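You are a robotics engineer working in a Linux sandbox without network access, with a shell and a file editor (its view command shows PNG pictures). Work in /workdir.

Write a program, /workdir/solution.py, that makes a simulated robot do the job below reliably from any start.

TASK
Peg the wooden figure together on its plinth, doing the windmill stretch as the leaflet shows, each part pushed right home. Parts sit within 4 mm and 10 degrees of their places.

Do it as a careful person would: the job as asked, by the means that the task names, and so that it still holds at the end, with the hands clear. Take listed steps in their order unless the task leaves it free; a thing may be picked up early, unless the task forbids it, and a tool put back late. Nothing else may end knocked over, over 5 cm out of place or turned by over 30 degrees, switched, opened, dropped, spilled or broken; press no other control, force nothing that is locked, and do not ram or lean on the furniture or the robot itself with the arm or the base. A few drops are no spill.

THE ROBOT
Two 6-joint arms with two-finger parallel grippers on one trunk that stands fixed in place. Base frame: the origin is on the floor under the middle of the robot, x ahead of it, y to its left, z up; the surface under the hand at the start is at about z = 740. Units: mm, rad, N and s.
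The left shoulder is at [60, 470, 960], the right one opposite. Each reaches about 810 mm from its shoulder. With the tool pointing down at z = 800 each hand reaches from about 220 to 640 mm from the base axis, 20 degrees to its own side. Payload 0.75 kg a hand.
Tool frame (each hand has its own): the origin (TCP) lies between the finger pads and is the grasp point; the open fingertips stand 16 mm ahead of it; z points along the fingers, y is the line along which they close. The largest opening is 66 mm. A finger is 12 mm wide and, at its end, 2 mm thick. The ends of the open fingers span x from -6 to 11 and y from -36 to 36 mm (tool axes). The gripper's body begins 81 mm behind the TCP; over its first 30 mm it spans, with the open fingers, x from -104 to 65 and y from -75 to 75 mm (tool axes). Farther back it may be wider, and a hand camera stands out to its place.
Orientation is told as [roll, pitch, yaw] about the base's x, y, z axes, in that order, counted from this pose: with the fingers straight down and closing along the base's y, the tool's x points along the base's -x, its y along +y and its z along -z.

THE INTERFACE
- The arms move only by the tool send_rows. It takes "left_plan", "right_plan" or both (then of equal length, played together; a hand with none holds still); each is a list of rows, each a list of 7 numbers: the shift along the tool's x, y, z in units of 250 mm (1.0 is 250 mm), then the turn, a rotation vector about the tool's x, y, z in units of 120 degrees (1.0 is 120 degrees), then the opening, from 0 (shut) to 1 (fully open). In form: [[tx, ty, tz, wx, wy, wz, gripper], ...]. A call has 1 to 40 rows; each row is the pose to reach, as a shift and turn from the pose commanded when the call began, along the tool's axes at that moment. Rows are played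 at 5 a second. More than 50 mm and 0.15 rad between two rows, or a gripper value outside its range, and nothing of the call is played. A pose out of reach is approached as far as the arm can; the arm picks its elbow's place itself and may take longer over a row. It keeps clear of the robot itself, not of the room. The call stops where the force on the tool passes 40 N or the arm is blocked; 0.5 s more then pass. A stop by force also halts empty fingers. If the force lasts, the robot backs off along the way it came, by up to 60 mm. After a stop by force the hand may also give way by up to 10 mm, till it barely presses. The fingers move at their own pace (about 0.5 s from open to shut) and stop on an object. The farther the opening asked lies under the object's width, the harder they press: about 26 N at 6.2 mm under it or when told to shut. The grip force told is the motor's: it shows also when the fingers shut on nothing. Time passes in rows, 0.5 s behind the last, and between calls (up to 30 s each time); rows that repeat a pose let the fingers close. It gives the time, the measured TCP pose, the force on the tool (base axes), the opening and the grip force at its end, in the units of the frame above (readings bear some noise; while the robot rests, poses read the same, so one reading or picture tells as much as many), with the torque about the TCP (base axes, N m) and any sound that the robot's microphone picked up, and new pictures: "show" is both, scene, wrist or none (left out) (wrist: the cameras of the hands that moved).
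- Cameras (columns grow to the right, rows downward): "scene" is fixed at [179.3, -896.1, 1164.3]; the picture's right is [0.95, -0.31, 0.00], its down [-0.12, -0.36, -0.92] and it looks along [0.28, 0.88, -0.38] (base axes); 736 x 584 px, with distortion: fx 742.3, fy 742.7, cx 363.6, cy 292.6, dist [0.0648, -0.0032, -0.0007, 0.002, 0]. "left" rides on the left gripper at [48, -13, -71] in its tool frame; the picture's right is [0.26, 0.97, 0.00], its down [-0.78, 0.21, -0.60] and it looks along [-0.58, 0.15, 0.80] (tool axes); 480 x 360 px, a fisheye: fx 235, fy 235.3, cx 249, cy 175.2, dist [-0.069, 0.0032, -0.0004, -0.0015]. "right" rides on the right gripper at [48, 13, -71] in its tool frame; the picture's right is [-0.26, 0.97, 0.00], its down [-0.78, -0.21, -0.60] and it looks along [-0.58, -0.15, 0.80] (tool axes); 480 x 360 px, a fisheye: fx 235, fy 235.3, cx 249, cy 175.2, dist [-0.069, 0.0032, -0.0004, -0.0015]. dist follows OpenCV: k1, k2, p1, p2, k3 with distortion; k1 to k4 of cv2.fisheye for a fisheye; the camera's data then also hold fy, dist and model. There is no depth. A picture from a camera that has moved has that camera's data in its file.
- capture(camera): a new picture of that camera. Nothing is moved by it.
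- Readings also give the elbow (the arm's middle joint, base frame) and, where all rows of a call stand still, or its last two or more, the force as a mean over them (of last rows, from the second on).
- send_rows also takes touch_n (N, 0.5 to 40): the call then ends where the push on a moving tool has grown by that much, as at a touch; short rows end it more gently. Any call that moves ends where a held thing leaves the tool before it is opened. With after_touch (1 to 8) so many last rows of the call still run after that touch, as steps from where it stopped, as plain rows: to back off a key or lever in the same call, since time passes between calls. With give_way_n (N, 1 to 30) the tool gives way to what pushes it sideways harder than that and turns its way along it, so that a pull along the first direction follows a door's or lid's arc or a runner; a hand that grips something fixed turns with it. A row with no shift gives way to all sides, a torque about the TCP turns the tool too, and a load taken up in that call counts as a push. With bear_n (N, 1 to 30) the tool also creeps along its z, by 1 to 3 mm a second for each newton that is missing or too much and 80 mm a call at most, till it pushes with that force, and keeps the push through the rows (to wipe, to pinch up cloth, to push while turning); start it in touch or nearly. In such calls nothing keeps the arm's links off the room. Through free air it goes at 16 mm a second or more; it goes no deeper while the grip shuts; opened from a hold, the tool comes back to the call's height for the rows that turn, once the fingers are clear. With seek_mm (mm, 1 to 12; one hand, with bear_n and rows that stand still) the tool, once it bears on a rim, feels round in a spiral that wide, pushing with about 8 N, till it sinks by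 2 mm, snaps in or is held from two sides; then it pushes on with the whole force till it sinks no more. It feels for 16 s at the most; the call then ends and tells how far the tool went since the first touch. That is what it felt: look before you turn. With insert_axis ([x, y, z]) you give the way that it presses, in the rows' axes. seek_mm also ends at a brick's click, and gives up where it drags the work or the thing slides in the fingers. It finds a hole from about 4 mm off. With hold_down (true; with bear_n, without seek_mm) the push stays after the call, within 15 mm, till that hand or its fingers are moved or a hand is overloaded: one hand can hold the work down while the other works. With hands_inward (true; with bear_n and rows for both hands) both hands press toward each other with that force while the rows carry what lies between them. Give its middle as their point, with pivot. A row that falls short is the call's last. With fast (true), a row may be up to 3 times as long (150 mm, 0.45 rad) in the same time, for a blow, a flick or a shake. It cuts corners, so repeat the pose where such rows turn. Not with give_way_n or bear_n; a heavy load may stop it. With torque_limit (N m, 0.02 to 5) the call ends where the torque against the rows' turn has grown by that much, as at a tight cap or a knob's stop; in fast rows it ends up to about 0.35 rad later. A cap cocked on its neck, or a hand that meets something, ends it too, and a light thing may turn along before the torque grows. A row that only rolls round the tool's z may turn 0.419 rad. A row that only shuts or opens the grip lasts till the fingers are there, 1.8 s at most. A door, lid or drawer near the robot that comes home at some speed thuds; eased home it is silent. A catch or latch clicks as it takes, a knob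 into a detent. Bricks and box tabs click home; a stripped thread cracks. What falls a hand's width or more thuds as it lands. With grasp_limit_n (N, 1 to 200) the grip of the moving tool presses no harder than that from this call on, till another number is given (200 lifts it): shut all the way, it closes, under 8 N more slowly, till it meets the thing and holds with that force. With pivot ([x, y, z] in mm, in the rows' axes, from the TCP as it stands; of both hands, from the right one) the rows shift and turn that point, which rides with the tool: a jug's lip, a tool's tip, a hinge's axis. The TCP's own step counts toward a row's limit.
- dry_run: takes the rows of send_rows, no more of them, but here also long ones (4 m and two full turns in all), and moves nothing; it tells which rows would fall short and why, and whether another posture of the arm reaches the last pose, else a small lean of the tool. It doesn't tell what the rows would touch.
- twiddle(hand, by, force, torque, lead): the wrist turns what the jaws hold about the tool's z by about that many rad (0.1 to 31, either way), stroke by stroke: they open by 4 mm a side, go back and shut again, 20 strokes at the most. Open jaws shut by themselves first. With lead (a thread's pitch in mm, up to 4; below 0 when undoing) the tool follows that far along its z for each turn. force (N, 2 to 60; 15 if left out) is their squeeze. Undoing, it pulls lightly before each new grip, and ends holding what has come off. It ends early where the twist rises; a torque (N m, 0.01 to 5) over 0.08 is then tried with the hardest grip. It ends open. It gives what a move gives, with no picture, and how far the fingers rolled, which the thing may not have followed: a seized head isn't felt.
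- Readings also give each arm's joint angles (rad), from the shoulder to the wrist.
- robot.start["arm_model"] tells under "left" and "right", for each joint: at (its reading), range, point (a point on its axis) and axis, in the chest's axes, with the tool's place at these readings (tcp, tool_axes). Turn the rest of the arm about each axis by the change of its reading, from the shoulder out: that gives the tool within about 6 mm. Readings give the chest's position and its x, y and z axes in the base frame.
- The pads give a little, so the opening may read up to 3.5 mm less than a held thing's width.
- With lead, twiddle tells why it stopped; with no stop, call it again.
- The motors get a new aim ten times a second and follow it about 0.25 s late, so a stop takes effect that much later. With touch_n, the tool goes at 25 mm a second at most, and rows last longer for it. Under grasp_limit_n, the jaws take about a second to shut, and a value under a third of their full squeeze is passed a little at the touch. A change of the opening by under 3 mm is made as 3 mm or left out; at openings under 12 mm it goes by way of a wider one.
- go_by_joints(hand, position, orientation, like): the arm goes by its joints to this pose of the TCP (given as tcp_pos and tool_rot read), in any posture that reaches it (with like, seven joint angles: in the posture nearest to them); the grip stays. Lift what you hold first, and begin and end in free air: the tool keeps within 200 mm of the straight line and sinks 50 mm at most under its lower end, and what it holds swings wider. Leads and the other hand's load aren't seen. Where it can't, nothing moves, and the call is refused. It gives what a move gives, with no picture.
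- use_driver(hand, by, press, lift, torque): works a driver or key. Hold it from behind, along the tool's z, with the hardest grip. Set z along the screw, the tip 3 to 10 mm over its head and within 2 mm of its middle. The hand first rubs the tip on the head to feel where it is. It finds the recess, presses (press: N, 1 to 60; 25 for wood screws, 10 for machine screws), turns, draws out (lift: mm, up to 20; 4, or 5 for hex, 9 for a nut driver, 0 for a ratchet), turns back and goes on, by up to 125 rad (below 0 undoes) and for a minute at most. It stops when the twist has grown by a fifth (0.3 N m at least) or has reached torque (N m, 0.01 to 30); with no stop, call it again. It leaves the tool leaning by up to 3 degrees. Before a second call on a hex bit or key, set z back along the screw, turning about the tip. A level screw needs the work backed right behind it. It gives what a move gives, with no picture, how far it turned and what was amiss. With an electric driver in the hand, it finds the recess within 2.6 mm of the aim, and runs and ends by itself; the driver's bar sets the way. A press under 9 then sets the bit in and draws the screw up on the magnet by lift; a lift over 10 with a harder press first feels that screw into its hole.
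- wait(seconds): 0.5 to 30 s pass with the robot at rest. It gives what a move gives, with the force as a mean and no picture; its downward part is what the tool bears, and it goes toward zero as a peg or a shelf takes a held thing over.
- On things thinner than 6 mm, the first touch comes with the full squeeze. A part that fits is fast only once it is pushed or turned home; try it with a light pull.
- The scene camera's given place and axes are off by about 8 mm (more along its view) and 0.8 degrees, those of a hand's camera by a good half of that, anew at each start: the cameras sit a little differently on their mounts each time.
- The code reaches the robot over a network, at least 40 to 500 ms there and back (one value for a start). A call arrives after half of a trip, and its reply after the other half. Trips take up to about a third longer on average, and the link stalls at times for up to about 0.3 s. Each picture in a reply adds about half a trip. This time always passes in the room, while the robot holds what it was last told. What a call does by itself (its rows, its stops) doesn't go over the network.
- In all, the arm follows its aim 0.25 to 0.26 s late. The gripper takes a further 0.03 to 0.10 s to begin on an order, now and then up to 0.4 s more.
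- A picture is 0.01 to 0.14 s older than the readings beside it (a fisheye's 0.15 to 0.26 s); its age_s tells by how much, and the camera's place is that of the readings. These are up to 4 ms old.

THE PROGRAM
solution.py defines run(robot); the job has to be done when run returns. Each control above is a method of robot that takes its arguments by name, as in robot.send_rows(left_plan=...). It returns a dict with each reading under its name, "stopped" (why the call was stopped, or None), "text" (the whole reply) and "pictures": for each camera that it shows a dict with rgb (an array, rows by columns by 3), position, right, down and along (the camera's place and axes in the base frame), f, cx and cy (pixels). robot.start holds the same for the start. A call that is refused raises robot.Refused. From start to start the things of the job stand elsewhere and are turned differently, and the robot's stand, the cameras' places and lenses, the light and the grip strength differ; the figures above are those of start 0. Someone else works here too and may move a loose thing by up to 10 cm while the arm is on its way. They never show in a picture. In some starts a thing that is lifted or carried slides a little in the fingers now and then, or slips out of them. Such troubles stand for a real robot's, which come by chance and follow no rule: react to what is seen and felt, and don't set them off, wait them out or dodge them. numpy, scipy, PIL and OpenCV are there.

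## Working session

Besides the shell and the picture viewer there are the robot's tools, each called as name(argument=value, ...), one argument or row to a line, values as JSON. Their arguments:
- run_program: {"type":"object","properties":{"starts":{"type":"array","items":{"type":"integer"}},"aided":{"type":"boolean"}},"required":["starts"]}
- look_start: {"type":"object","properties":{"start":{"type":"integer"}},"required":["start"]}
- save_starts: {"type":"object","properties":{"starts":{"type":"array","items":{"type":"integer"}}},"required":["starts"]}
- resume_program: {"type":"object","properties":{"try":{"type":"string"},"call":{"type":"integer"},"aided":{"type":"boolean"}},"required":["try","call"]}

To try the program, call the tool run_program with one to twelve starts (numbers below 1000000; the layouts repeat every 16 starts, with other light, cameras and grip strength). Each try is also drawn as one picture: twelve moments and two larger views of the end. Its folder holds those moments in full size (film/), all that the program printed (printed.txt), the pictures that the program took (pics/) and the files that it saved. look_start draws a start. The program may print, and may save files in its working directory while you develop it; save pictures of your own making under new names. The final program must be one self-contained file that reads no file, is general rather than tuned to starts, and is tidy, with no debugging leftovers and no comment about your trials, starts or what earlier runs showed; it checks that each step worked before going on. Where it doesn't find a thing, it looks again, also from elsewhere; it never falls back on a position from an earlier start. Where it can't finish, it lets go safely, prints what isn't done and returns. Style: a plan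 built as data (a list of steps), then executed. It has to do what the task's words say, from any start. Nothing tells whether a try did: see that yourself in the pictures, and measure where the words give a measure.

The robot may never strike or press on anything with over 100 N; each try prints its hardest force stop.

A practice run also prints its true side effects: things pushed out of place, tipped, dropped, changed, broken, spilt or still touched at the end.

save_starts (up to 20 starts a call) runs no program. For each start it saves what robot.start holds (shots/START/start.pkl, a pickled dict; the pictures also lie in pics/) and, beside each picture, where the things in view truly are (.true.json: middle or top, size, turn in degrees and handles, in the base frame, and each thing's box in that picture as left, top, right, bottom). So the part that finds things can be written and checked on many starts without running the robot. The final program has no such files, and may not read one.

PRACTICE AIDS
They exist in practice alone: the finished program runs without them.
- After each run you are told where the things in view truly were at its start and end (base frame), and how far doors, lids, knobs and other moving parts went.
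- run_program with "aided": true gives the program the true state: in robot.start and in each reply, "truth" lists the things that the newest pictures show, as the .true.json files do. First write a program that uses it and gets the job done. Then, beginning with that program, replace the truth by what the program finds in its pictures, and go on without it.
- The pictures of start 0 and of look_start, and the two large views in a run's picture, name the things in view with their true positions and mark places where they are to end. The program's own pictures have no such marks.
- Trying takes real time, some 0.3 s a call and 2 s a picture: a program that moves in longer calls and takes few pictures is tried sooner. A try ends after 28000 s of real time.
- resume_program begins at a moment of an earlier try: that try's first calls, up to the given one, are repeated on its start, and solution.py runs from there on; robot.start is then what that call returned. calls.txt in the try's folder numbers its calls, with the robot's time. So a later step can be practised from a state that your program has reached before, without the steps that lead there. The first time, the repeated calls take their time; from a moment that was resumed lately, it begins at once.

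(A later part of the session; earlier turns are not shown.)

```bash
cd /workdir; cat dev/find.py
```

```text
from holds import *

# ---------------------------------------------------------------- finding the board

BOARD_TOP = 749


def guess_board(views):
    """The rough frame of the kit board: a green oblong with the plinth's black mat on it, and how well it fits."""
    cell, height = 6, 18
    x, y = np.meshgrid(np.arange(-50, 1050, cell), np.arange(-800, 800, cell), indexing='ij')
    maps = []
    for colour, z in ((GREEN, 0), (BLACK, height)):
        points = np.dstack([x, y, np.full(x.shape, BOARD_TOP + z)])
        cells = [(view, view.cells(view.project(points))) for view in views]
        votes = sum((2 * view.chance[colour][at] - 1) * view.clear[at] for view, at in cells)
        maps.append((votes / np.maximum(1, sum(view.clear[at] for view, at in cells)) ** 0.5).astype(np.float32))
    offsets = np.dstack(np.meshgrid(*[np.arange(-68, 69) * cell] * 2, indexing='ij'))
    best = -np.inf, None
    for yaw in np.radians(np.arange(-180, 180, 5)):
        local = offsets @ rot_z(yaw)[:2, :2]
        beyond = (np.abs(local - BOARD_MIDDLE) - BOARD_HALF).max(-1)
        mat, plinth = (np.abs(local) < (85, 65)).all(-1), (np.abs(local) < (100, 80)).all(-1)
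        green = np.where(beyond < 0, 1 - 2.0 * plinth, -0.5 * (beyond < 45))
        fit = (cv2.filter2D(maps[0], -1, green, borderType=cv2.BORDER_CONSTANT)
               + cv2.filter2D(maps[1], -1, 2.0 * mat, borderType=cv2.BORDER_CONSTANT)) / (np.abs(green).sum() + 2 * mat.sum())
        at = np.unravel_index(np.argmax(fit), fit.shape)
        if fit[at] > best[0]:
            best = fit[at], frame([x[at], y[at], BOARD_TOP], rot_z(yaw))
    return best


# ---------------------------------------------------------------- finding the parts

STANDING = doubt([2.5, 2.5, 0.3], [0.004, 0.004, 0.08])
# How surely a part must have been seen: from afar, after one closer look, and after two.
SURE = (1.15, 1.0, 0.85)
SPECKS = {kind: SHAPES[kind].specks(64) for kind in HOLDS}
PAINTS = {kind: [colour for colour in TINTS if (colours == colour).mean() > 0.2] for kind, (_, _, colours) in SPECKS.items()}


class Clues:
    """How much each pixel of some views speaks for a part of each colour, given the things that are known."""

    def __init__(self, world, views, known):
        self.views, self.maps = views, []
        for view in views:
            gain, free = 2 * view.akin - 1, view.clear.astype(np.float32)
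            for thing in known:
                if thing is world.board or not view.covers(thing):
                    continue
                inside = np.zeros_like(view.clear)
                hull = cv2.convexHull(np.rint(view.project(carry(thing.pose, SKINS[thing.kind]))).astype(np.int32))
                cv2.fillConvexPoly(inside, hull, 1)
                inside = cv2.dilate(inside, np.ones((3, 3))) > 0
                if thing is world.plinth:
                    own = view.chance[[BLACK, BROWN, HAIR]][:, inside].sum(0)
                    gain[:, inside] = np.where(gain[:, inside] > 0, gain[:, inside] * (1 - own), gain[:, inside])
                else:
                    free[inside] *= np.clip(1 - 1.3 * view.akin[PAINTS[thing.kind] + [WOOD]][:, inside].max(0), 0, 1)
            self.maps.append((gain * free, free))

    def hint(self, kind, points):
        """How much the views agree that these points lie inside such a part."""
        votes = 0
        for view, (gain, _) in zip(self.views, self.maps):
            votes = votes + gain[PAINTS[kind]].max(0)[view.cells(view.project(points))]
        return votes

    def fit(self, kind, poses):
        """For each pose, up to 1: how well the part's colours fill its outline and end there."""
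        points, normals, colours = SPECKS[kind]
        points, normals = carry(poses, points), normals @ np.swapaxes(poses[:, :3, :3], 1, 2)
        total, seen = 0, 0.4
        for view, (gain, free) in zip(self.views, self.maps):
            eye = view.pose[:3, 3]
            pixel = np.linalg.norm(points[:, :1] - eye, axis=-1) / view.focal[0]
            facing = (unit(eye - points) * normals).sum(-1)
            share = np.where(facing > -0.1, 0.4 + facing, 0)
            share /= share.sum(1, keepdims=True)
            rim = np.maximum(0, 0.4 - np.abs(facing))
            inner = view.cells(view.project(points - normals * (0.5 + pixel)[..., None]))
            outer = view.cells(view.project(points + normals * (2 + 1.5 * pixel)[..., None]))
            spill = (rim * np.maximum(gain[(colours, *outer)], 0)).sum(1) / (rim.sum(1) + 0.1)
            weight = np.minimum(1, 1.2 / pixel[:, 0])
            total = total + weight * ((share * gain[(colours, *inner)]).sum(1) - 0.8 * spill)
            seen = seen + weight * (share * free[inner]).sum(1)
        return total / seen


def grounded(kind, places):
    """The places, in the board's frame, raised or lowered till the part touches the table, the board or the plinth."""
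    points = carry(places, SPECKS[kind][0])
    on_board = (np.abs(points[..., :2] - BOARD_MIDDLE) < BOARD_HALF).all(-1)
    on_plinth = (np.abs(points[..., :2]) < (88, 68)).all(-1)
    ground = np.where(on_plinth, 18, np.where(on_board, 0, -BOARD_THICKNESS))
    return shifted(places, (ground - points[..., 2]).max(1)[:, None] * UP)


def jostled(kind, poses, mm, rad, rng):
    """The poses, shifted and turned at random about the part's middle."""
    middles = carry(poses, SHAPES[kind].centre)
    R = Rotation.from_rotvec(rng.normal(size=middles.shape) * rad).as_matrix() @ poses[:, :3, :3]
    return frame(middles + rng.normal(size=middles.shape) * mm - R @ SHAPES[kind].centre, R)


def distinct(kind, poses, fits, count, apart):
    """Indices of the best poses, no two of them alike."""
    marks = carry(poses, [(0, 0, 0), (0, 0, 50), (0, 0, 0) if kind in ROUND else (40, 0, 0)]).reshape(len(poses), -1)
    chosen, fits = [], fits.copy()
    while len(chosen) < count and np.isfinite(fits.max()):
        chosen.append(np.argmax(fits))
        fits[np.linalg.norm(marks - marks[chosen[-1]], axis=1) < apart] = -np.inf
    return chosen


def guess_places(world, clues, kind):
    """A few likely poses of such a part, standing or lying anywhere on or beside the board."""
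    rng, shape, count = world.rng, SHAPES[kind], 3000
    postures = np.array([np.eye(3)] * 5 + [RESTS[kind][:3, :3], rot_x(np.pi)]
                        + [rot(angle) for rot in (rot_x, rot_y) for angle in (-np.pi / 2, np.pi / 2)])
    heights = np.array([-((shape.points - shape.centre) @ R[2]).min() for R in postures])
    spots = np.dstack(np.meshgrid(np.arange(-230, 310, 6), np.arange(-450, 451, 6), 0)) + heights[:, None, None, None] * UP
    points = carry(world.board.pose, spots.reshape(-1, 3))
    hints = np.where(points[:, 0] > STAND_FRONT + 30, clues.hint(kind, points), 0).reshape(spots.shape[:-1])
    odds = np.maximum(hints, 0.01).astype(float) ** 3
    odds /= ndimage.gaussian_filter(odds.mean(0), 5) ** 0.6 + 0.01
    picked = np.unravel_index(rng.choice(odds.size, count, p=odds.ravel() / odds.sum()), odds.shape)
    R = rot_z(rng.uniform(0, 2 * np.pi, count)) @ postures[picked[0]]
    places = grounded(kind, frame(spots[picked] - R @ shape.centre, R))
    for keep, size in ((40, 1), (24, 0.7), (14, 0.5), (8, 0.35), (6, 0.25), (4, 0.15), (3, 0)):
        places = places[distinct(kind, places, clues.fit(kind, world.board.pose @ places), keep, 25)]
        if size:
            many = np.repeat(places, 500 // len(places), 0)
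            rad = size * np.where(rng.random((len(many), 1)) < 0.5, (0, 0, 0.5), (0.3, 0.3, 0.3))
            places = np.concatenate([places, grounded(kind, jostled(kind, many, 6 * size, rad, rng))])
    return world.board.pose @ places


def trace_alone(views, kind, pose, deviations, known, reach=8):
    """Fits one part to the edges in views whose cameras are settled; gives its pose and the share of edges found."""
    belief, views = Belief(), [copy.copy(view) for view in views]
    for view in views:
        view.camera = Thing(belief, 'camera', view.pose, doubt(0.3, 0.001))
    part = Thing(belief, kind, pose, deviations)
    traces = belief.absorb(views, [part], [*known, part], reach)
    return part.pose, sum(trace.matches() for trace in traces) / (sum(len(trace.points) for trace in traces) + 15)


def refit(world, views, part, near):
    """Seeks a part close to these poses, and, if held, swung about the fingertips; gives its pose and its share of edges."""
    known = [thing for thing in world.things if thing is not part]
    clues, poses = Clues(world, views, known), np.array(near)
    for size in (1, 0.6, 0.4, 0.25, 0.15):
        many = np.repeat(poses, 600 // len(poses), 0)
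        poses = np.concatenate([poses, jostled(part.kind, many, 6 * size, 0.2 * size, world.rng)])
        poses = poses[distinct(part.kind, poses, clues.fit(part.kind, poses), 5, 6)]
    guesses = [*near, *poses]
    if isinstance(part.carrier, Arm):
        swung = part.carrier.pose @ frame(TIP, rot_y(np.arange(-2, 2, 0.05))) @ frame(-TIP) @ part.place
        guesses.extend(swung[distinct(part.kind, swung, clues.fit(part.kind, swung), 6, 8)])
    return max([trace_alone(views, part.kind, guess, doubt(2.5, 0.06), known, 16) for guess in guesses], key=lambda found: found[1])


def find_part(world, views, kind, known):
    """The best pose for one more such part, how surely it was seen, and how far that pose may be off."""
    clues, found = Clues(world, views, known), []
    for guess in guess_places(world, clues, kind):
        pose, edges = trace_alone(views, kind, guess, doubt(3, 0.1), known)
        deviations, place = doubt(3, 0.08), inverse(world.board.pose) @ pose
        if place[2, 2] > 0.97 and abs(place[2, 3]) < 6:
            upright = frame(place[:3, 3] * (1, 1, 0), rot_z(np.arctan2(place[1, 0], place[0, 0])))
            standing_pose, standing_edges = trace_alone(views, kind, world.board.pose @ upright, STANDING, known)
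            if standing_edges > 0.9 * edges:
                pose, edges, deviations = standing_pose, standing_edges, STANDING
        found.append((edges + clues.fit(kind, pose[None])[0], pose, deviations))
    return max(found, key=lambda each: each[0])


# ---------------------------------------------------------------- looking about


def park(world, arm):
    """Takes the arm aside, to where it hides least of the board from the scene camera."""
    if arm.parked is None:
        spots = np.array([(x, arm.side * y, z) for x, y in ((290, 470), (280, 560), (240, 630), (280, 380)) for z in (1040, 1130)])
        postures = arm.joints_for(frame(spots, DOWN))
        centres, radii = arm.balls(postures, FULL_OPENING)
        eye = world.cameras['scene'].pose[:3, 3]
        targets = [(x, y, z) for x in (-100, 25, 150) for y in (-250, -100, 0, 100, 250) for z in (20, 20 + 200 * (y == 0))]
        rays, centres = unit(carry(world.board.pose, targets) - eye), centres[:, radii > 0] - eye
        hidden = (np.linalg.norm(np.cross(centres[:, :, None], rays), axis=-1) < radii[radii > 0, None]).any(1).sum(1)
        arm.parked = postures[np.argmin(hidden + 0.3 * np.arange(len(spots)) + 99 * (joint_margin(postures) < 0))]
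    if way_length(arm.q, arm.parked) > 40:
        travel(world, arm, arm.parked)


def vantage(world, arm, target, earlier, far):
    """A posture from which the hand's camera sees the target from about this far, and from a new side."""
    heading, slant, reach = (a.ravel() for a in np.meshgrid(np.radians(np.arange(0, 360, 15)), np.radians([15, 28, 40, 50]),
                                                            np.array([0.85, 1, 1.2]) * far))
    ways = (rot_z(heading) @ rot_y(-slant)) @ -UP
    R = rot_z(heading) @ rot_y(0.3 - slant) @ DOWN
    eyes = target - ways * reach[:, None]
    postures = arm.joints_for(frame(eyes - R @ arm.camera.place[:3, 3], R))
    novelty = np.full(len(ways), 0.7)
    for eye in earlier:
        novelty = np.minimum(novelty, np.linalg.norm(ways - unit(target - eye), axis=1))
    costs = (way_length(arm.q, postures) / 4000 + np.abs(reach / far - 1) / 2 + np.abs(slant - 0.6) / 3
             + np.abs(postures[:, [3, 5]]).sum(1) / 12 - novelty)
    usable = np.flatnonzero(joint_margin(postures) > 0.05)
    for i in usable[np.argsort(costs[usable])]:
        if room_of(world, arm, postures[i:i + 1])[0] >= ROOMY:
            return postures[i]
    return None


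def look_over(world, arm, targets, far=360, earlier=()):
    """Views of each of these places from the hand's camera; the belief is corrected by what they show."""
    views = []
    arm.opening_asked = FULL_OPENING
    for target in targets:
        posture = vantage(world, arm, target, [view.pose[:3, 3] for view in [*earlier, *views]], far)
        if posture is not None:
            travel(world, arm, posture)
            views += world.look(arm.hand, enough=0.8)
    return views


def look_at(world, target, far, earlier):
    """A view of the place from the nearer hand, and from another side than the earlier views."""
    arm = min(world.arms.values(), key=lambda each: np.linalg.norm(each.shoulder - target))
    park(world, world.other(arm))
    return look_over(world, arm, [target], far, earlier)


def locate(world, kind, views, sweeps):
    """Adds one more part of this kind to the world; looks closer at what may be one, and then at the sweeps."""
    sweeps, visited = list(sweeps), []
    while True:
        sure, pose, deviations = find_part(world, views, kind, standing(world))
        middle = carry(pose, SHAPES[kind].centre)
        visits = sum(np.linalg.norm(middle - place) < 50 for place in visited)
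        if sure > SURE[min(visits, 2)]:
            return world.add(kind, world.board, pose, deviations)
        if sure > 0.6 and visits < 2 and len(visited) < 6:
            visited.append(middle)
            target, far = middle, 240
        elif sweeps:
            target, far = carry(world.board.pose, sweeps.pop(0)), 320
        else:
            return None
        views[:] = views[-13:] + look_at(world, target, far, views)


SWEEPS = [(x, y, 20) for x in (-110, 130) for y in (-230, 0, 230)] + [(0, -380, 10), (0, 380, 10)]
# The parts of the kit, the large ones first, so that none is taken for a smaller one.
STOCK = ['trunk', 'hip block', 'pegged arm', 'wristband arm', 'thigh', 'thigh', 'shin', 'shin', 'head', 'shoe', 'shoe']


def missing(world):
    kinds = list(STOCK)
    for thing in world.things[2:]:
        kinds.remove(thing.kind)
    return kinds


def take_stock(world, views, near=None):
    """Finds the parts whose places are not known, looking near this point of the board first."""
    sweeps = SWEEPS if near is None else sorted(SWEEPS, key=lambda sweep: np.linalg.norm(sweep - near))
    for kind in missing(world):
        sure, pose, deviations = find_part(world, views, kind, standing(world))
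        if sure > SURE[0]:
            world.add(kind, world.board, pose, deviations)
    for kind in missing(world):
        locate(world, kind, views, sweeps)


def find_board(world):
    """Finds the board and the plinth; where the first pictures do not show them, from other places."""
    pictures = world.robot.start['pictures']
    for y in (250, 450, 120, None):
        views = [world.view(name, pictures.get(name)) for name in world.cameras]
        fit, pose = guess_board(views)
        if fit > 0.25:
            world.board = world.add('board', None, pose, doubt([18, 18, 3], [1e-4, 1e-4, 0.05]))
            world.plinth = world.add('plinth', world.board, pose, doubt([2, 2, 0.1], [1e-4, 1e-4, 0.02]))
            return world.absorb(views[-1:])
        if y is None:
            raise Trouble('the kit board is not to be seen')
        for arm in world.arms.values():
            world.glide(arm, frame([290, arm.side * y, 1080], DOWN), 30)
        pictures = {}


def follow_plinth(world):
    """Finds the plinth anew if the last look missed it; tells whether it, or the whole board, has been moved."""
    def missed():
        share, count = world.seen(world.plinth)
        return share < 0.35 and count > 40

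    views = world.look('scene') if missed() else None
    return missed() and any(world.reconsider(views, thing.slots, doubt([40, 40, 0], [0, 0, 0.15]))
                            for thing in (world.plinth, world.board))


def survey(world):
    """Looks the board over with every camera and finds the parts."""
    if world.board is None:
        for arm in world.arms.values():
            world.find_fingers(arm)
        find_board(world)
    views = []
    for arm in world.arms.values():
        park(world, world.other(arm))
        views += look_over(world, arm, carry(world.board.pose, [(x, arm.side * y, 20) for x, y in ((-30, 0), (-40, 190), (50, 190))]))
    park(world, arm)
    views += world.look('scene')
    for name, camera in world.cameras.items():
        world.greens[name] = np.median([view.green for view in views if view.camera is camera], 0)
    take_stock(world, views)
```

```bash
cd /workdir; cat dev/cam.py; cat tools/droptest.py; cat tools/build.py
```

```text
from geom import *

# ---------------------------------------------------------------- pictures

# Log brightness, red against blue and greenness of each material, counted from the kit board's green.
TINT_AXES = np.array([[1 / 3, 1 / 3, 1 / 3], [1, 0, -1], [-0.5, 1, -0.5]], np.float32)
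TINTS = {
    GREEN: ((-0.05, 0.00, 0.000), (0.30, 0.06, 0.030)),
    WHITE: ((0.45, 0.08, -0.110), (0.25, 0.06, 0.028)),
    WOOD: ((0.05, 0.60, -0.030), (0.35, 0.17, 0.035)),
    BLACK: ((-0.90, 0.03, -0.110), (0.38, 0.07, 0.028)),
    BLUE: ((-0.05, -0.72, -0.080), (0.35, 0.19, 0.035)),
    NAVY: ((-0.60, -0.44, -0.200), (0.38, 0.15, 0.035)),
    BROWN: ((-0.50, 0.52, -0.110), (0.35, 0.15, 0.040)),
    HAIR: ((-0.68, 0.30, -0.150), (0.33, 0.09, 0.030)),
}
# What each material may pass for in shadow or in bright light.
AKIN = np.eye(len(TINTS), dtype=np.float32)
for pair, share in {(WOOD, BROWN): 0.9, (WOOD, HAIR): 0.4, (BROWN, WOOD): 0.8, (BROWN, HAIR): 0.8, (HAIR, BROWN): 0.7,
                    (HAIR, BLACK): 0.4, (BLACK, HAIR): 0.5, (NAVY, BLUE): 0.8, (NAVY, BLACK): 0.2, (BLUE, NAVY): 0.8}.items():
    AKIN[pair] = share


def sample(image, pixels):
    pixels = pixels.astype(np.float32)
    return cv2.remap(image, pixels[..., 0], pixels[..., 1], cv2.INTER_LINEAR, borderMode=cv2.BORDER_REPLICATE)


def told_pose(picture):
    u, _, vt = np.linalg.svd(np.column_stack([picture[k] for k in ('right', 'down', 'along')]))
    return frame(picture['position'], u @ vt)


class View:
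    """A picture with its lens and the camera's frame (x right, y down, z along)."""

    STEP = [0.2, 0.4, 0.4, 0, -0.4, -0.4, -0.2]

    def __init__(self, picture, camera, green=None):
        self.camera, self.pose = camera, camera.pose
        self.rgb = np.asarray(picture['rgb'])
        self.fisheye = picture.get('model') == 'fisheye'
        self.focal = np.array([picture['f'], picture.get('fy', picture['f'])], float)
        self.middle = np.array([picture['cx'], picture['cy']], float)
        self.dist = np.r_[picture.get('dist', []), np.zeros(5)]
        height, width = self.rgb.shape[:2]
        self.clear = np.zeros((height, width), np.uint8)
        self.clear[3:-3, 3:-3] = 1
        if self.fisheye:
            y, x = np.ogrid[:height, :width]
            self.clear[np.hypot(x - self.middle[0], y - self.middle[1]) > 0.96 * self.focal[0]] = 0
        self.smooth = cv2.GaussianBlur(self.rgb.astype(np.float32), (0, 0), 0.7)
        self._classify(green)

    def _classify(self, green):
        tint = np.log(self.smooth + 10) @ TINT_AXES.T
        self.green = green
        if green is None:
            pool, self.green = tint[::2, ::2][self.clear[::2, ::2] > 0], np.array([4.5, 0.08, 0.125])
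            for width in (0.3, 0.15, 0.1):
                near = (np.abs(pool - self.green) < (0.8, width, 0.05)).all(1)
                if near.sum() > 400:
                    self.green = np.median(pool[near], 0)
        tint -= self.green.astype(np.float32)
        odds = np.empty((len(TINTS), *tint.shape[:2]), np.float32)
        for colour, (mean, deviation) in TINTS.items():
            far = np.square((tint - np.float32(mean)) / np.float32(deviation)).sum(-1)
            odds[colour] = (1 + far / 6) ** -4.5 * (3e-4 / np.prod(deviation)) ** 0.5
        self.chance = odds / (odds.sum(0) + 3e-4)
        self.akin = np.tensordot(AKIN, self.chance, 1)

    def lens(self, p):
        x, y, z = p[..., 0], p[..., 1], p[..., 2]
        k = self.dist
        if self.fisheye:
            r = np.maximum(np.hypot(x, y), 1e-9)
            t = np.minimum(np.arctan2(r, z), 1.6)
            s = t * t
            scale = t * (1 + s * (k[0] + s * (k[1] + s * (k[2] + s * k[3])))) / r
            u, v = x * scale, y * scale
        else:
            z = np.maximum(z, 1e-3)
            x, y = np.clip(x / z, -1.5, 1.5), np.clip(y / z, -1.5, 1.5)
            s = x * x + y * y
            scale = 1 + s * (k[0] + s * (k[1] + s * k[4]))
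            u = x * scale + 2 * k[2] * x * y + k[3] * (s + 2 * x * x)
            v = y * scale + k[2] * (s + 2 * y * y) + 2 * k[3] * x * y
        return np.stack([u, v], -1) * self.focal + self.middle

    def project(self, points):
        return self.lens((points - self.pose[:3, 3]) @ self.pose[:3, :3])

    def rays(self, pixels):
        K = np.array([[self.focal[0], 0, self.middle[0]], [0, self.focal[1], self.middle[1]], [0, 0, 1]])
        pixels = np.asarray(pixels, float).reshape(-1, 1, 2)
        if self.fisheye:
            flat = cv2.fisheye.undistortPoints(pixels, K, self.dist[:4])
        else:
            flat = cv2.undistortPoints(pixels, K, self.dist[:5])
        return unit(np.c_[flat[:, 0], np.ones(len(flat))]) @ self.pose[:3, :3].T

    def cells(self, pixels):
        """Row and column of the pixels; those outside the picture fall on its masked border."""
        height, width = self.clear.shape
        return (np.clip(np.rint(pixels[..., 1]), 0, height - 1).astype(int),
                np.clip(np.rint(pixels[..., 0]), 0, width - 1).astype(int))

    def shows(self, pixels):
        return self.clear[self.cells(pixels)] > 0

    def covers(self, thing):
        """Whether the thing may lie within the picture's cone."""
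        way = thing.middle - self.pose[:3, 3]
        far = np.linalg.norm(way)
        if far < thing.shape.radius:
            return True
        return np.arccos(way @ self.pose[:3, 2] / far) - np.arcsin(thing.shape.radius / far) < 1.0

    def mask(self, points, margin):
        """Takes the hull of these points' images out of the picture."""
        hull = cv2.convexHull(np.rint(self.project(points)).astype(np.int32))
        cv2.fillConvexPoly(self.clear, hull, 0)
        cv2.polylines(self.clear, [hull], True, 0, 2 * margin + 1)

    def mask_balls(self, balls):
        for centre, radius in zip((balls[:, :3] - self.pose[:3, 3]) @ self.pose[:3, :3], balls[:, 3]):
            far = np.linalg.norm(centre)
            if centre[2] > 0.3 * far > 0.3 * radius:
                size = 1.15 * self.focal[0] * np.arcsin(radius / far) + 2
                cv2.circle(self.clear, tuple(np.rint(self.lens(centre)).astype(int).tolist()), int(size), 0, -1)

    def slope(self, points, normals):
        """How far the points' images move along their normals for each millimetre that they move."""
        moved = self.project(points[:, None] + np.r_[np.zeros((1, 3)), np.eye(3) * 0.01])
        return np.einsum('nij,nj->ni', moved[:, 1:] - moved[:, :1], normals) * 100

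    def find_edges(self, pixels, normals, behind, beyond, reach):
        """Looks along each normal for the change from one colour to the other; gives offsets and their worth."""
        steps = np.arange(-reach - 4, reach + 5)
        line = pixels[:, None] + normals[:, None] * steps[:, None]
        rows, columns = self.cells(line)
        clear = self.clear[rows, columns].astype(np.float32)
        change = 0
        for chance in (self.chance, self.akin):
            own = chance[behind[:, None], rows, columns]
            own = np.where((beyond >= 0)[:, None], (own - chance[beyond[:, None], rows, columns]) * 0.65, own)
            change = np.maximum(change, ndimage.correlate1d(own, self.STEP, axis=1))
        ground = self.chance[GREEN, rows, columns] * ((beyond < 0) & (behind != GREEN))[:, None]
        change = np.maximum(change, ndimage.correlate1d(-ground, self.STEP, axis=1))
        change *= ndimage.minimum_filter1d(clear, 7, axis=1)
        best = 4 + np.argmax((change * np.exp(-0.7 * (steps / (reach + 1)) ** 2))[:, 4:-4], 1)
        worth = change[np.arange(len(best)), best]
        offset = steps[best].astype(float)
        fine = np.arange(-3, 3.1, 0.5)
        for _ in range(3):
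            strip = sample(self.smooth, pixels[:, None] + normals[:, None] * (offset[:, None] + fine)[..., None])
            step = strip[:, 10] - strip[:, 2]
            rise = np.maximum(np.einsum('nkc,nc->nk', strip[:, 2:] - strip[:, :-2], step), 0) ** 2
            rise *= np.exp(-0.5 * (fine[1:-1] / 1.8) ** 2)
            offset += np.clip(1.3 * (rise @ fine[1:-1]) / (rise.sum(1) + 1e-6), -1, 1)
        worth = np.clip((worth - 0.15) * 2, 0, 1) * np.clip((np.linalg.norm(step, axis=1) - 5) / 20, 0, 1)
        return offset, worth * (np.abs(offset - steps[best]) < 2.2)


def unhidden(view, points, blockers):
    """Which of the points the view has in plain sight."""
    eye = view.pose[:3, 3]
    seen = np.flatnonzero(view.shows(view.project(points)))
    for blocker in blockers:
        ray, middle = points[seen] - eye, blocker.middle - eye
        along = np.clip(ray @ middle / np.square(ray).sum(1), 0, 1)
        near = np.flatnonzero(np.square(ray * along[:, None] - middle).sum(1) < blocker.shape.radius ** 2)
        if len(near):
            seen = np.delete(seen, near[blocker.hides(points[seen[near]], eye)])
    return seen


class Trace:
    """Where a picture shows the edges of a thing, searched as far from their place as the covariance allows."""

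    FLAWS = np.diag(np.square([0.15, 0.15, 0.15, 0.002, 0.002, 0.002]))

    def __init__(self, view, thing, blockers, covariance, reach):
        self.view, self.thing = view, thing
        eye, pose = view.pose[:3, 3], thing.pose
        index, across, behind, beyond = thing.shape.outline(carry(inverse(pose), eye))
        points, across = carry(pose, thing.shape.points[index]), across @ pose[:3, :3].T
        pixels = view.project(points)
        keep = unhidden(view, points, blockers)
        past = points[keep] + unit(points[keep] + 1.5 * across[keep] - eye) * 2 * thing.shape.radius + 1.5 * across[keep]
        keep = keep[(behind[keep] != thing.shape.lofts[0].colours[0]) | (beyond[keep] >= 0) | ~thing.hides(past, eye)]
        keep = keep[np.unique(np.floor(pixels[keep] / 3) @ (1, 4096) + 0.1 * behind[keep], return_index=True)[1]]
        points, across, pixels = points[keep], across[keep], pixels[keep]
        along = view.project(points + 0.1 * np.cross(across, unit(eye - points))) - pixels
        normals = unit(along[:, ::-1] * (1, -1))
        self.normals = normals * np.sign(((view.project(points + 0.1 * across) - pixels) * normals).sum(1))[:, None]
        slope = view.slope(points, self.normals)
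        self.leeway = np.hypot(1.2, 0.4 * np.linalg.norm(slope, axis=1))
        self.slopes = np.c_[slope, np.cross(points - pose[:3, 3], slope)]
        self.points, self.found, self.worth, self.reach = thing.shape.points[index[keep]], pixels, np.zeros(0), 0
        if len(keep):
            scatter = np.sqrt(np.abs(((self.slopes @ covariance) * self.slopes).sum(1)))
            self.reach = int(np.clip(2.5 * np.percentile(scatter, 80), 3, reach))
            offset, self.worth = view.find_edges(pixels, self.normals, behind[keep], beyond[keep], self.reach)
            self.found = pixels + self.normals * offset[:, None]

    def misses(self):
        return ((self.view.project(carry(self.thing.pose, self.points)) - self.found) * self.normals).sum(1)

    def matches(self):
        """How many of the edge points were found where they should be."""
        return int(((np.abs(self.misses()) < self.leeway) & (self.worth > 0.2)).sum())

    def evidence(self, sharpness):
        """Weight matrix and gradient of the misses against a nudge of the thing, allowing for blur and model flaws."""
        miss = self.misses()
        weight = self.worth / (1 + (miss / np.maximum(0.7 * self.leeway, sharpness * self.reach)) ** 2) ** 2 / (1 + self.reach ** 2 / 4)
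        weighted = self.slopes * weight[:, None]
        swell, softness = weighted.sum(0), weight.sum() + 0.4 ** -2
        information = weighted.T @ self.slopes - np.outer(swell, swell) / softness
        gradient = weighted.T @ miss - swell * (weight @ miss) / softness
        damping = np.linalg.inv(np.eye(6) + information @ self.FLAWS)
        return damping @ information, damping @ gradient
"""droptest.py KIND COUNT: can a fallen part be fetched? Random stable poses on random layouts."""
import sys; sys.path[:0]=['/workdir/dev','/workdir/tools']
from plantest import *
from scipy.spatial import ConvexHull
import collections
COM={'shoe':(-11,0,11),'hip block':(0,0,17),'trunk':(40,0,62),'shin':(0,0,38),'thigh':(0,0,39),'pegged arm':(0,0,68),'wristband arm':(0,0,58),'head':(0,0,25)}
def settle(kind,R):
    P=SHAPES[kind].points[ConvexHull(SHAPES[kind].points).vertices]-COM[kind]; d=R[2].copy(); rng=np.random.default_rng(0)
    for s in [.1]*30+[.03]*20+[.008]*20:
        D=unit(np.r_[d[None],d+rng.normal(size=(40,3))*s*.5]); d=D[np.argmin(-(D@P.T).min(1))]
    a=np.cross(R@d,UP); return turn(unit(a)*np.arccos(np.clip((R@d)[2],-1,1)))@R
def fallen(w,kind,rng):
    while 1:
        R=settle(kind,Rotation.random(random_state=rng).as_matrix()); spot=np.r_[rng.uniform(-170,200),rng.uniform(-320,320),0]
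        pose=w.board.pose@grounded(kind,frame(spot-R@SHAPES[kind].centre,R)[None])[0]
        pts=carry(pose,SKINS[kind])
        if room_from([t for t in w.things if t is not w.board],pts,0)>0 and w.board.distance(pts).min()>-2.5 and (kind in ROUND or w.board.distance(pts+[0,0,4]).min()>1) and pose[2,3]>700 and pose[0,3]>240: return pose
class Stop(Exception): pass
if __name__=='__main__':
  for kind in sys.argv[2:]:
    rng=np.random.default_rng(1); out=collections.Counter(); t0=time.time()
    for i in range(int(sys.argv[1])):
        s=int(rng.choice([0,2,4,8,10,13,15,1,6,9])); w=world_of(s); job=Job(w); step=[x for x in STEPS if x.kind==kind][-1]
        for st in STEPS[:STEPS.index(step)]:
            p=(w.loose(st.kind) or [w.add(st.kind,w.board,np.eye(4),doubt(1,.01))])[0]; p.put(w.plinth,job.seat(st),doubt(1,.01)); job.built[st]=p
        for p in w.loose(kind): w.things.remove(p)
        part=w.add(kind,w.board,fallen(w,kind,rng),doubt(1,.01)); tilt=int(np.degrees(np.arccos(part.pose[2,2]))/15+.5)*15
        try:
            leg=job.next_leg(step); r='other' if leg.part is not part else 'direct' if leg.final else 'rest' if leg.rest is not None else 'right'
            if r=='right':
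                arm=leg.arm; arm.q=arm.joints_for(part.pose@leg.spin@leg.hold.tool); arm.correct(0); part.put(arm,part.pose,doubt(1,.01)); arm.held=part; arm.opening=leg.hold.width
                def sd(w,arm,pose): raise Stop('%d'%(int(np.degrees(np.arccos(min(1,pose[2,2])))/15+.5)*15))
                B.set_down=sd
                try: put_away(w,arm)
                except (Stop,Trouble) as e: r+='>'+str(e)[:12]
        except Trouble as e: r='FAIL'; print('  ',kind,s,tilt,carry(inverse(w.board.pose),part.middle).round(),part.pose[:3,2].round(1),flush=True)
        out[tilt,r]+=1
    print(kind,sorted(out.items()),'%.0fs'%(time.time()-t0),flush=True)
"""Concatenates the modules into one file."""
import re,sys,os
ORDER=['geom','cam','kit','belief','arm','world','room','holds','find','handle','job']
def build():
    out=[]
    for m in ORDER:
        p=f'/workdir/dev/{m}.py'
        if os.path.exists(p): out.append(re.sub(r'^from (%s) import \*\n+'%'|'.join(ORDER),'',open(p).read(),flags=re.M).strip('\n'))
    return '\n\n\n'.join(out)+'\n'
if __name__=='__main__':
    s=build(); open('/workdir/dev/built.py','w').write(s)
    if 'final' in sys.argv: open('/workdir/solution.py','w').write(s)
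    print(len(s.splitlines()),'lines')
```

```bash
cd /workdir; python3 tools/build.py; cat solution.py; ls dev/*.txt dev/hook.py dev/raw.py 2>/dev/null; cat tools/tries.py; cat tools/brief.py; cat tools/tiny.py
```

```text
2338 lines
import sys; sys.path.insert(0,'/workdir/dev')
from harness import run_logged as run
"""tries.py RUNPREFIX: push attempts for each pegging."""
import sys,re,glob,collections
R=collections.defaultdict(list)
for pre in sys.argv[1:]:
  for d in sorted(glob.glob(f'/workdir/runs/{pre}*')):
    L=open(d+'/notes.txt').read().split('\n'); kind=None; n=0; prev=''
    for l in L+['== take end']:
        if '== take' in l:
            if kind and n: R[kind].append('%s:%d%s'%(d.split('start')[-1],n,'' if done else 'x'))
            m=re.search(r'== take (.*?) (left|right).*-> seat',l); kind=m[1] if m else None; n=0; done=False; over=False
        if kind and not over:
            if ' press ' in l and ' press ' not in prev: n+=1
            if kind=='head' and ' neck ' in l: n+=1
            if 'let go' in l: done=over=True
            if 'TROUBLE' in l: over=True
        prev=l
for k,v in R.items(): print(k,len(v),*[x for x in v if not x.endswith(':1')])
"""brief.py RUN [from to]: the notes without the routine looks."""
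import sys,re,glob
d=sorted(glob.glob(f'/workdir/runs/{sys.argv[1]}*'))[0]
L=open(d+'/notes.txt').read().split('\n')
lo,hi=(int(sys.argv[2]),int(sys.argv[3])) if len(sys.argv)>3 else (0,1e9)
n=0
for i,l in enumerate(L):
    m=re.match(r'\[(\d+)\]',l)
    if m: n=int(m[1])
    if not lo<=n<=hi: continue
    nxt=L[i+1] if i+1<len(L) else ''
    if 'all' not in sys.argv and ' look ' in l and ' look ' in nxt: continue
    if ' - bring' in l or ' - let go' in l: continue
    l=re.sub(r'mid\[[^]]*\] ?','',l) if 'mid' not in sys.argv else l
    if ' press ' in l: l=re.sub(r' grip\[[^]]*\]','',l)
    print(re.sub(r'\[ ','[',re.sub(r' +',' ',l))[:230])
"""tiny.py RUNPREFIX: one line per leg, troubles."""
import sys,re,glob
for d in sorted(glob.glob(f'/workdir/runs/{sys.argv[1]}*')):
    L=open(d+'/notes.txt').read().split('\n'); out=[]
    for i,l in enumerate(L):
        m=re.match(r'\[(\d+)\] == take (.*?) (left|right) tilt (\S+) (flip)? ?at \((.*?)\).*-> (.*)',l)
        if m: out.append('%s:%s-%s%s%s%s%s'%(m[1],m[2][:4],m[3][0].upper(),m[4],'f' if m[5] else '','p' if m[6].endswith('.2') else '','' if m[7]=='seat' else '>'))
        elif 'TROUBLE' in l: out.append('\n   '+l+'\n  ')
        elif 'STOP' in l: out.append('\n   '+l[:130]+'\n  ')
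        elif 'REFIT' in l: out.append('refit'+l.split()[0])
        elif re.match(r'\w*(Error|Refused)',l): out.append('\n   '+l[:200])
    print(d.split('/')[-1],*out)
```

run_program(
  starts=[32,34],
  aided=true,
)

```text
start 32: the program ran to its end; ended at 934 s after 617 calls; force stops 0; side effects: none; picture: runs/032_start32/film.png
truly, at the start (base frame, mm): toy shoe middle [552.0, -172.0, 766.0], turned -78.0 degrees; toy shoe middle [268.0, -378.0, 766.0], turned 139.0 degrees; figure shin middle [376.0, 76.0, 787.0], turned -172.0 degrees; figure shin middle [361.0, -364.0, 787.0], turned -10.0 degrees; figure thigh middle [309.0, 50.0, 789.0], turned -121.0 degrees; figure thigh middle [510.0, -402.0, 789.0], turned -13.0 degrees; hip block middle [516.0, -291.0, 771.0], turned 163.0 degrees; pegged arm middle [550.0, 140.0, 821.0], turned -90.0 degrees; figure trunk middle [498.0, 50.0, 807.0], turned -90.0 degrees; wristband arm middle [560.0, -380.0, 813.0], turned -90.0 degrees; figure head middle [555.0, -48.0, 780.0], turned 58.0 degrees; weighted plinth middle [410.0, -125.0, 763.0], turned -90.0 degrees; figure kit board middle [435.0, -125.0, 778.0], turned -90.0 degrees; kneading disc middle [320.0, -525.0, 751.0], turned -90.0 degrees; kneading disc middle [438.0, -525.0, 751.0], turned -90.0 degrees; idler gear middle [545.0, -510.0, 750.0], turned -90.0 degrees
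truly, at the end (base frame, mm): toy shoe middle [451.0, -158.0, 784.0], turned -90.0 degrees; toy shoe middle [451.0, -92.0, 784.0], turned -90.0 degrees; figure shin middle [465.0, -158.0, 829.0], turned 176.0 degrees; figure shin middle [465.0, -92.0, 829.0], turned 174.0 degrees; figure thigh middle [465.0, -92.0, 897.0], turned -22.0 degrees; figure thigh middle [465.0, -158.0, 897.0], turned 154.0 degrees; hip block middle [465.0, -125.0, 949.0], turned -91.0 degrees; pegged arm middle [365.0, -125.0, 839.0], turned -55.0 degrees; figure trunk middle [404.0, -125.0, 959.0], turned -90.0 degrees; wristband arm middle [365.0, -125.0, 1071.0], turned 32.0 degrees; figure head middle [307.0, -125.0, 961.0], turned -131.0 degrees; kneading disc middle [320.0, -525.0, 751.0], turned -90.0 degrees; massage knob middle [291.0, -620.0, 753.0], turned 90.0 degrees; kneading disc middle [438.0, -525.0, 751.0], turned -90.0 degrees; massage knob middle [291.0, -680.0, 753.0], turned 90.0 degrees
the figure is built

start 34: the program ran to its end; ended at 997 s after 654 calls; force stops 0; side effects: none; picture: runs/032_start34/film.png
truly, at the start (base frame, mm): toy shoe middle [361.0, -4.0, 766.0], turned 36.0 degrees; toy shoe middle [276.0, -243.0, 766.0], turned -169.0 degrees; figure shin middle [503.0, 110.0, 787.0], turned 5.0 degrees; figure shin middle [337.0, -311.0, 787.0], turned 165.0 degrees; figure thigh middle [392.0, 118.0, 789.0], turned 145.0 degrees; figure thigh middle [424.0, -465.0, 789.0], turned -139.0 degrees; hip block middle [549.0, -339.0, 771.0], turned -111.0 degrees; pegged arm middle [550.0, 90.0, 821.0], turned -90.0 degrees; figure trunk middle [498.0, 0.0, 807.0], turned -90.0 degrees; wristband arm middle [560.0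, -430.0, 813.0], turned -90.0 degrees; figure head middle [549.0, -166.0, 780.0], turned 129.0 degrees; weighted plinth middle [410.0, -175.0, 763.0], turned -90.0 degrees; figure kit board middle [435.0, -175.0, 778.0], turned -90.0 degrees
truly, at the end (base frame, mm): toy shoe middle [452.0, -208.0, 784.0], turned -89.0 degrees; toy shoe middle [452.0, -142.0, 784.0], turned -90.0 degrees; figure shin middle [466.0, -208.0, 829.0], turned 171.0 degrees; figure shin middle [466.0, -141.0, 829.0], turned -161.0 degrees; figure thigh middle [466.0, -207.0, 897.0], turned -140.0 degrees; figure thigh middle [466.0, -141.0, 897.0], turned -80.0 degrees; hip block middle [466.0, -174.0, 949.0], turned -91.0 degrees; pegged arm middle [365.0, -175.0, 839.0], turned -86.0 degrees; figure trunk middle [404.0, -175.0, 959.0], turned -90.0 degrees; wristband arm middle [366.0, -175.0, 1071.0], turned -136.0 degrees; figure head middle [308.0, -175.0, 962.0], turned -165.0 degrees; kneading disc middle [320.0, -575.0, 751.0], turned -90.0 degrees; kneading disc middle [438.0, -575.0, 751.0], turned -90.0 degrees; massage knob middle [291.0, -670.0, 753.0], turned 90.0 degrees; massage knob middle [291.0, -730.0, 753.0], turned 90.0 degrees; idler gear middle [545.0, -560.0, 750.0], turned -90.0 degrees
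the figure is built
```

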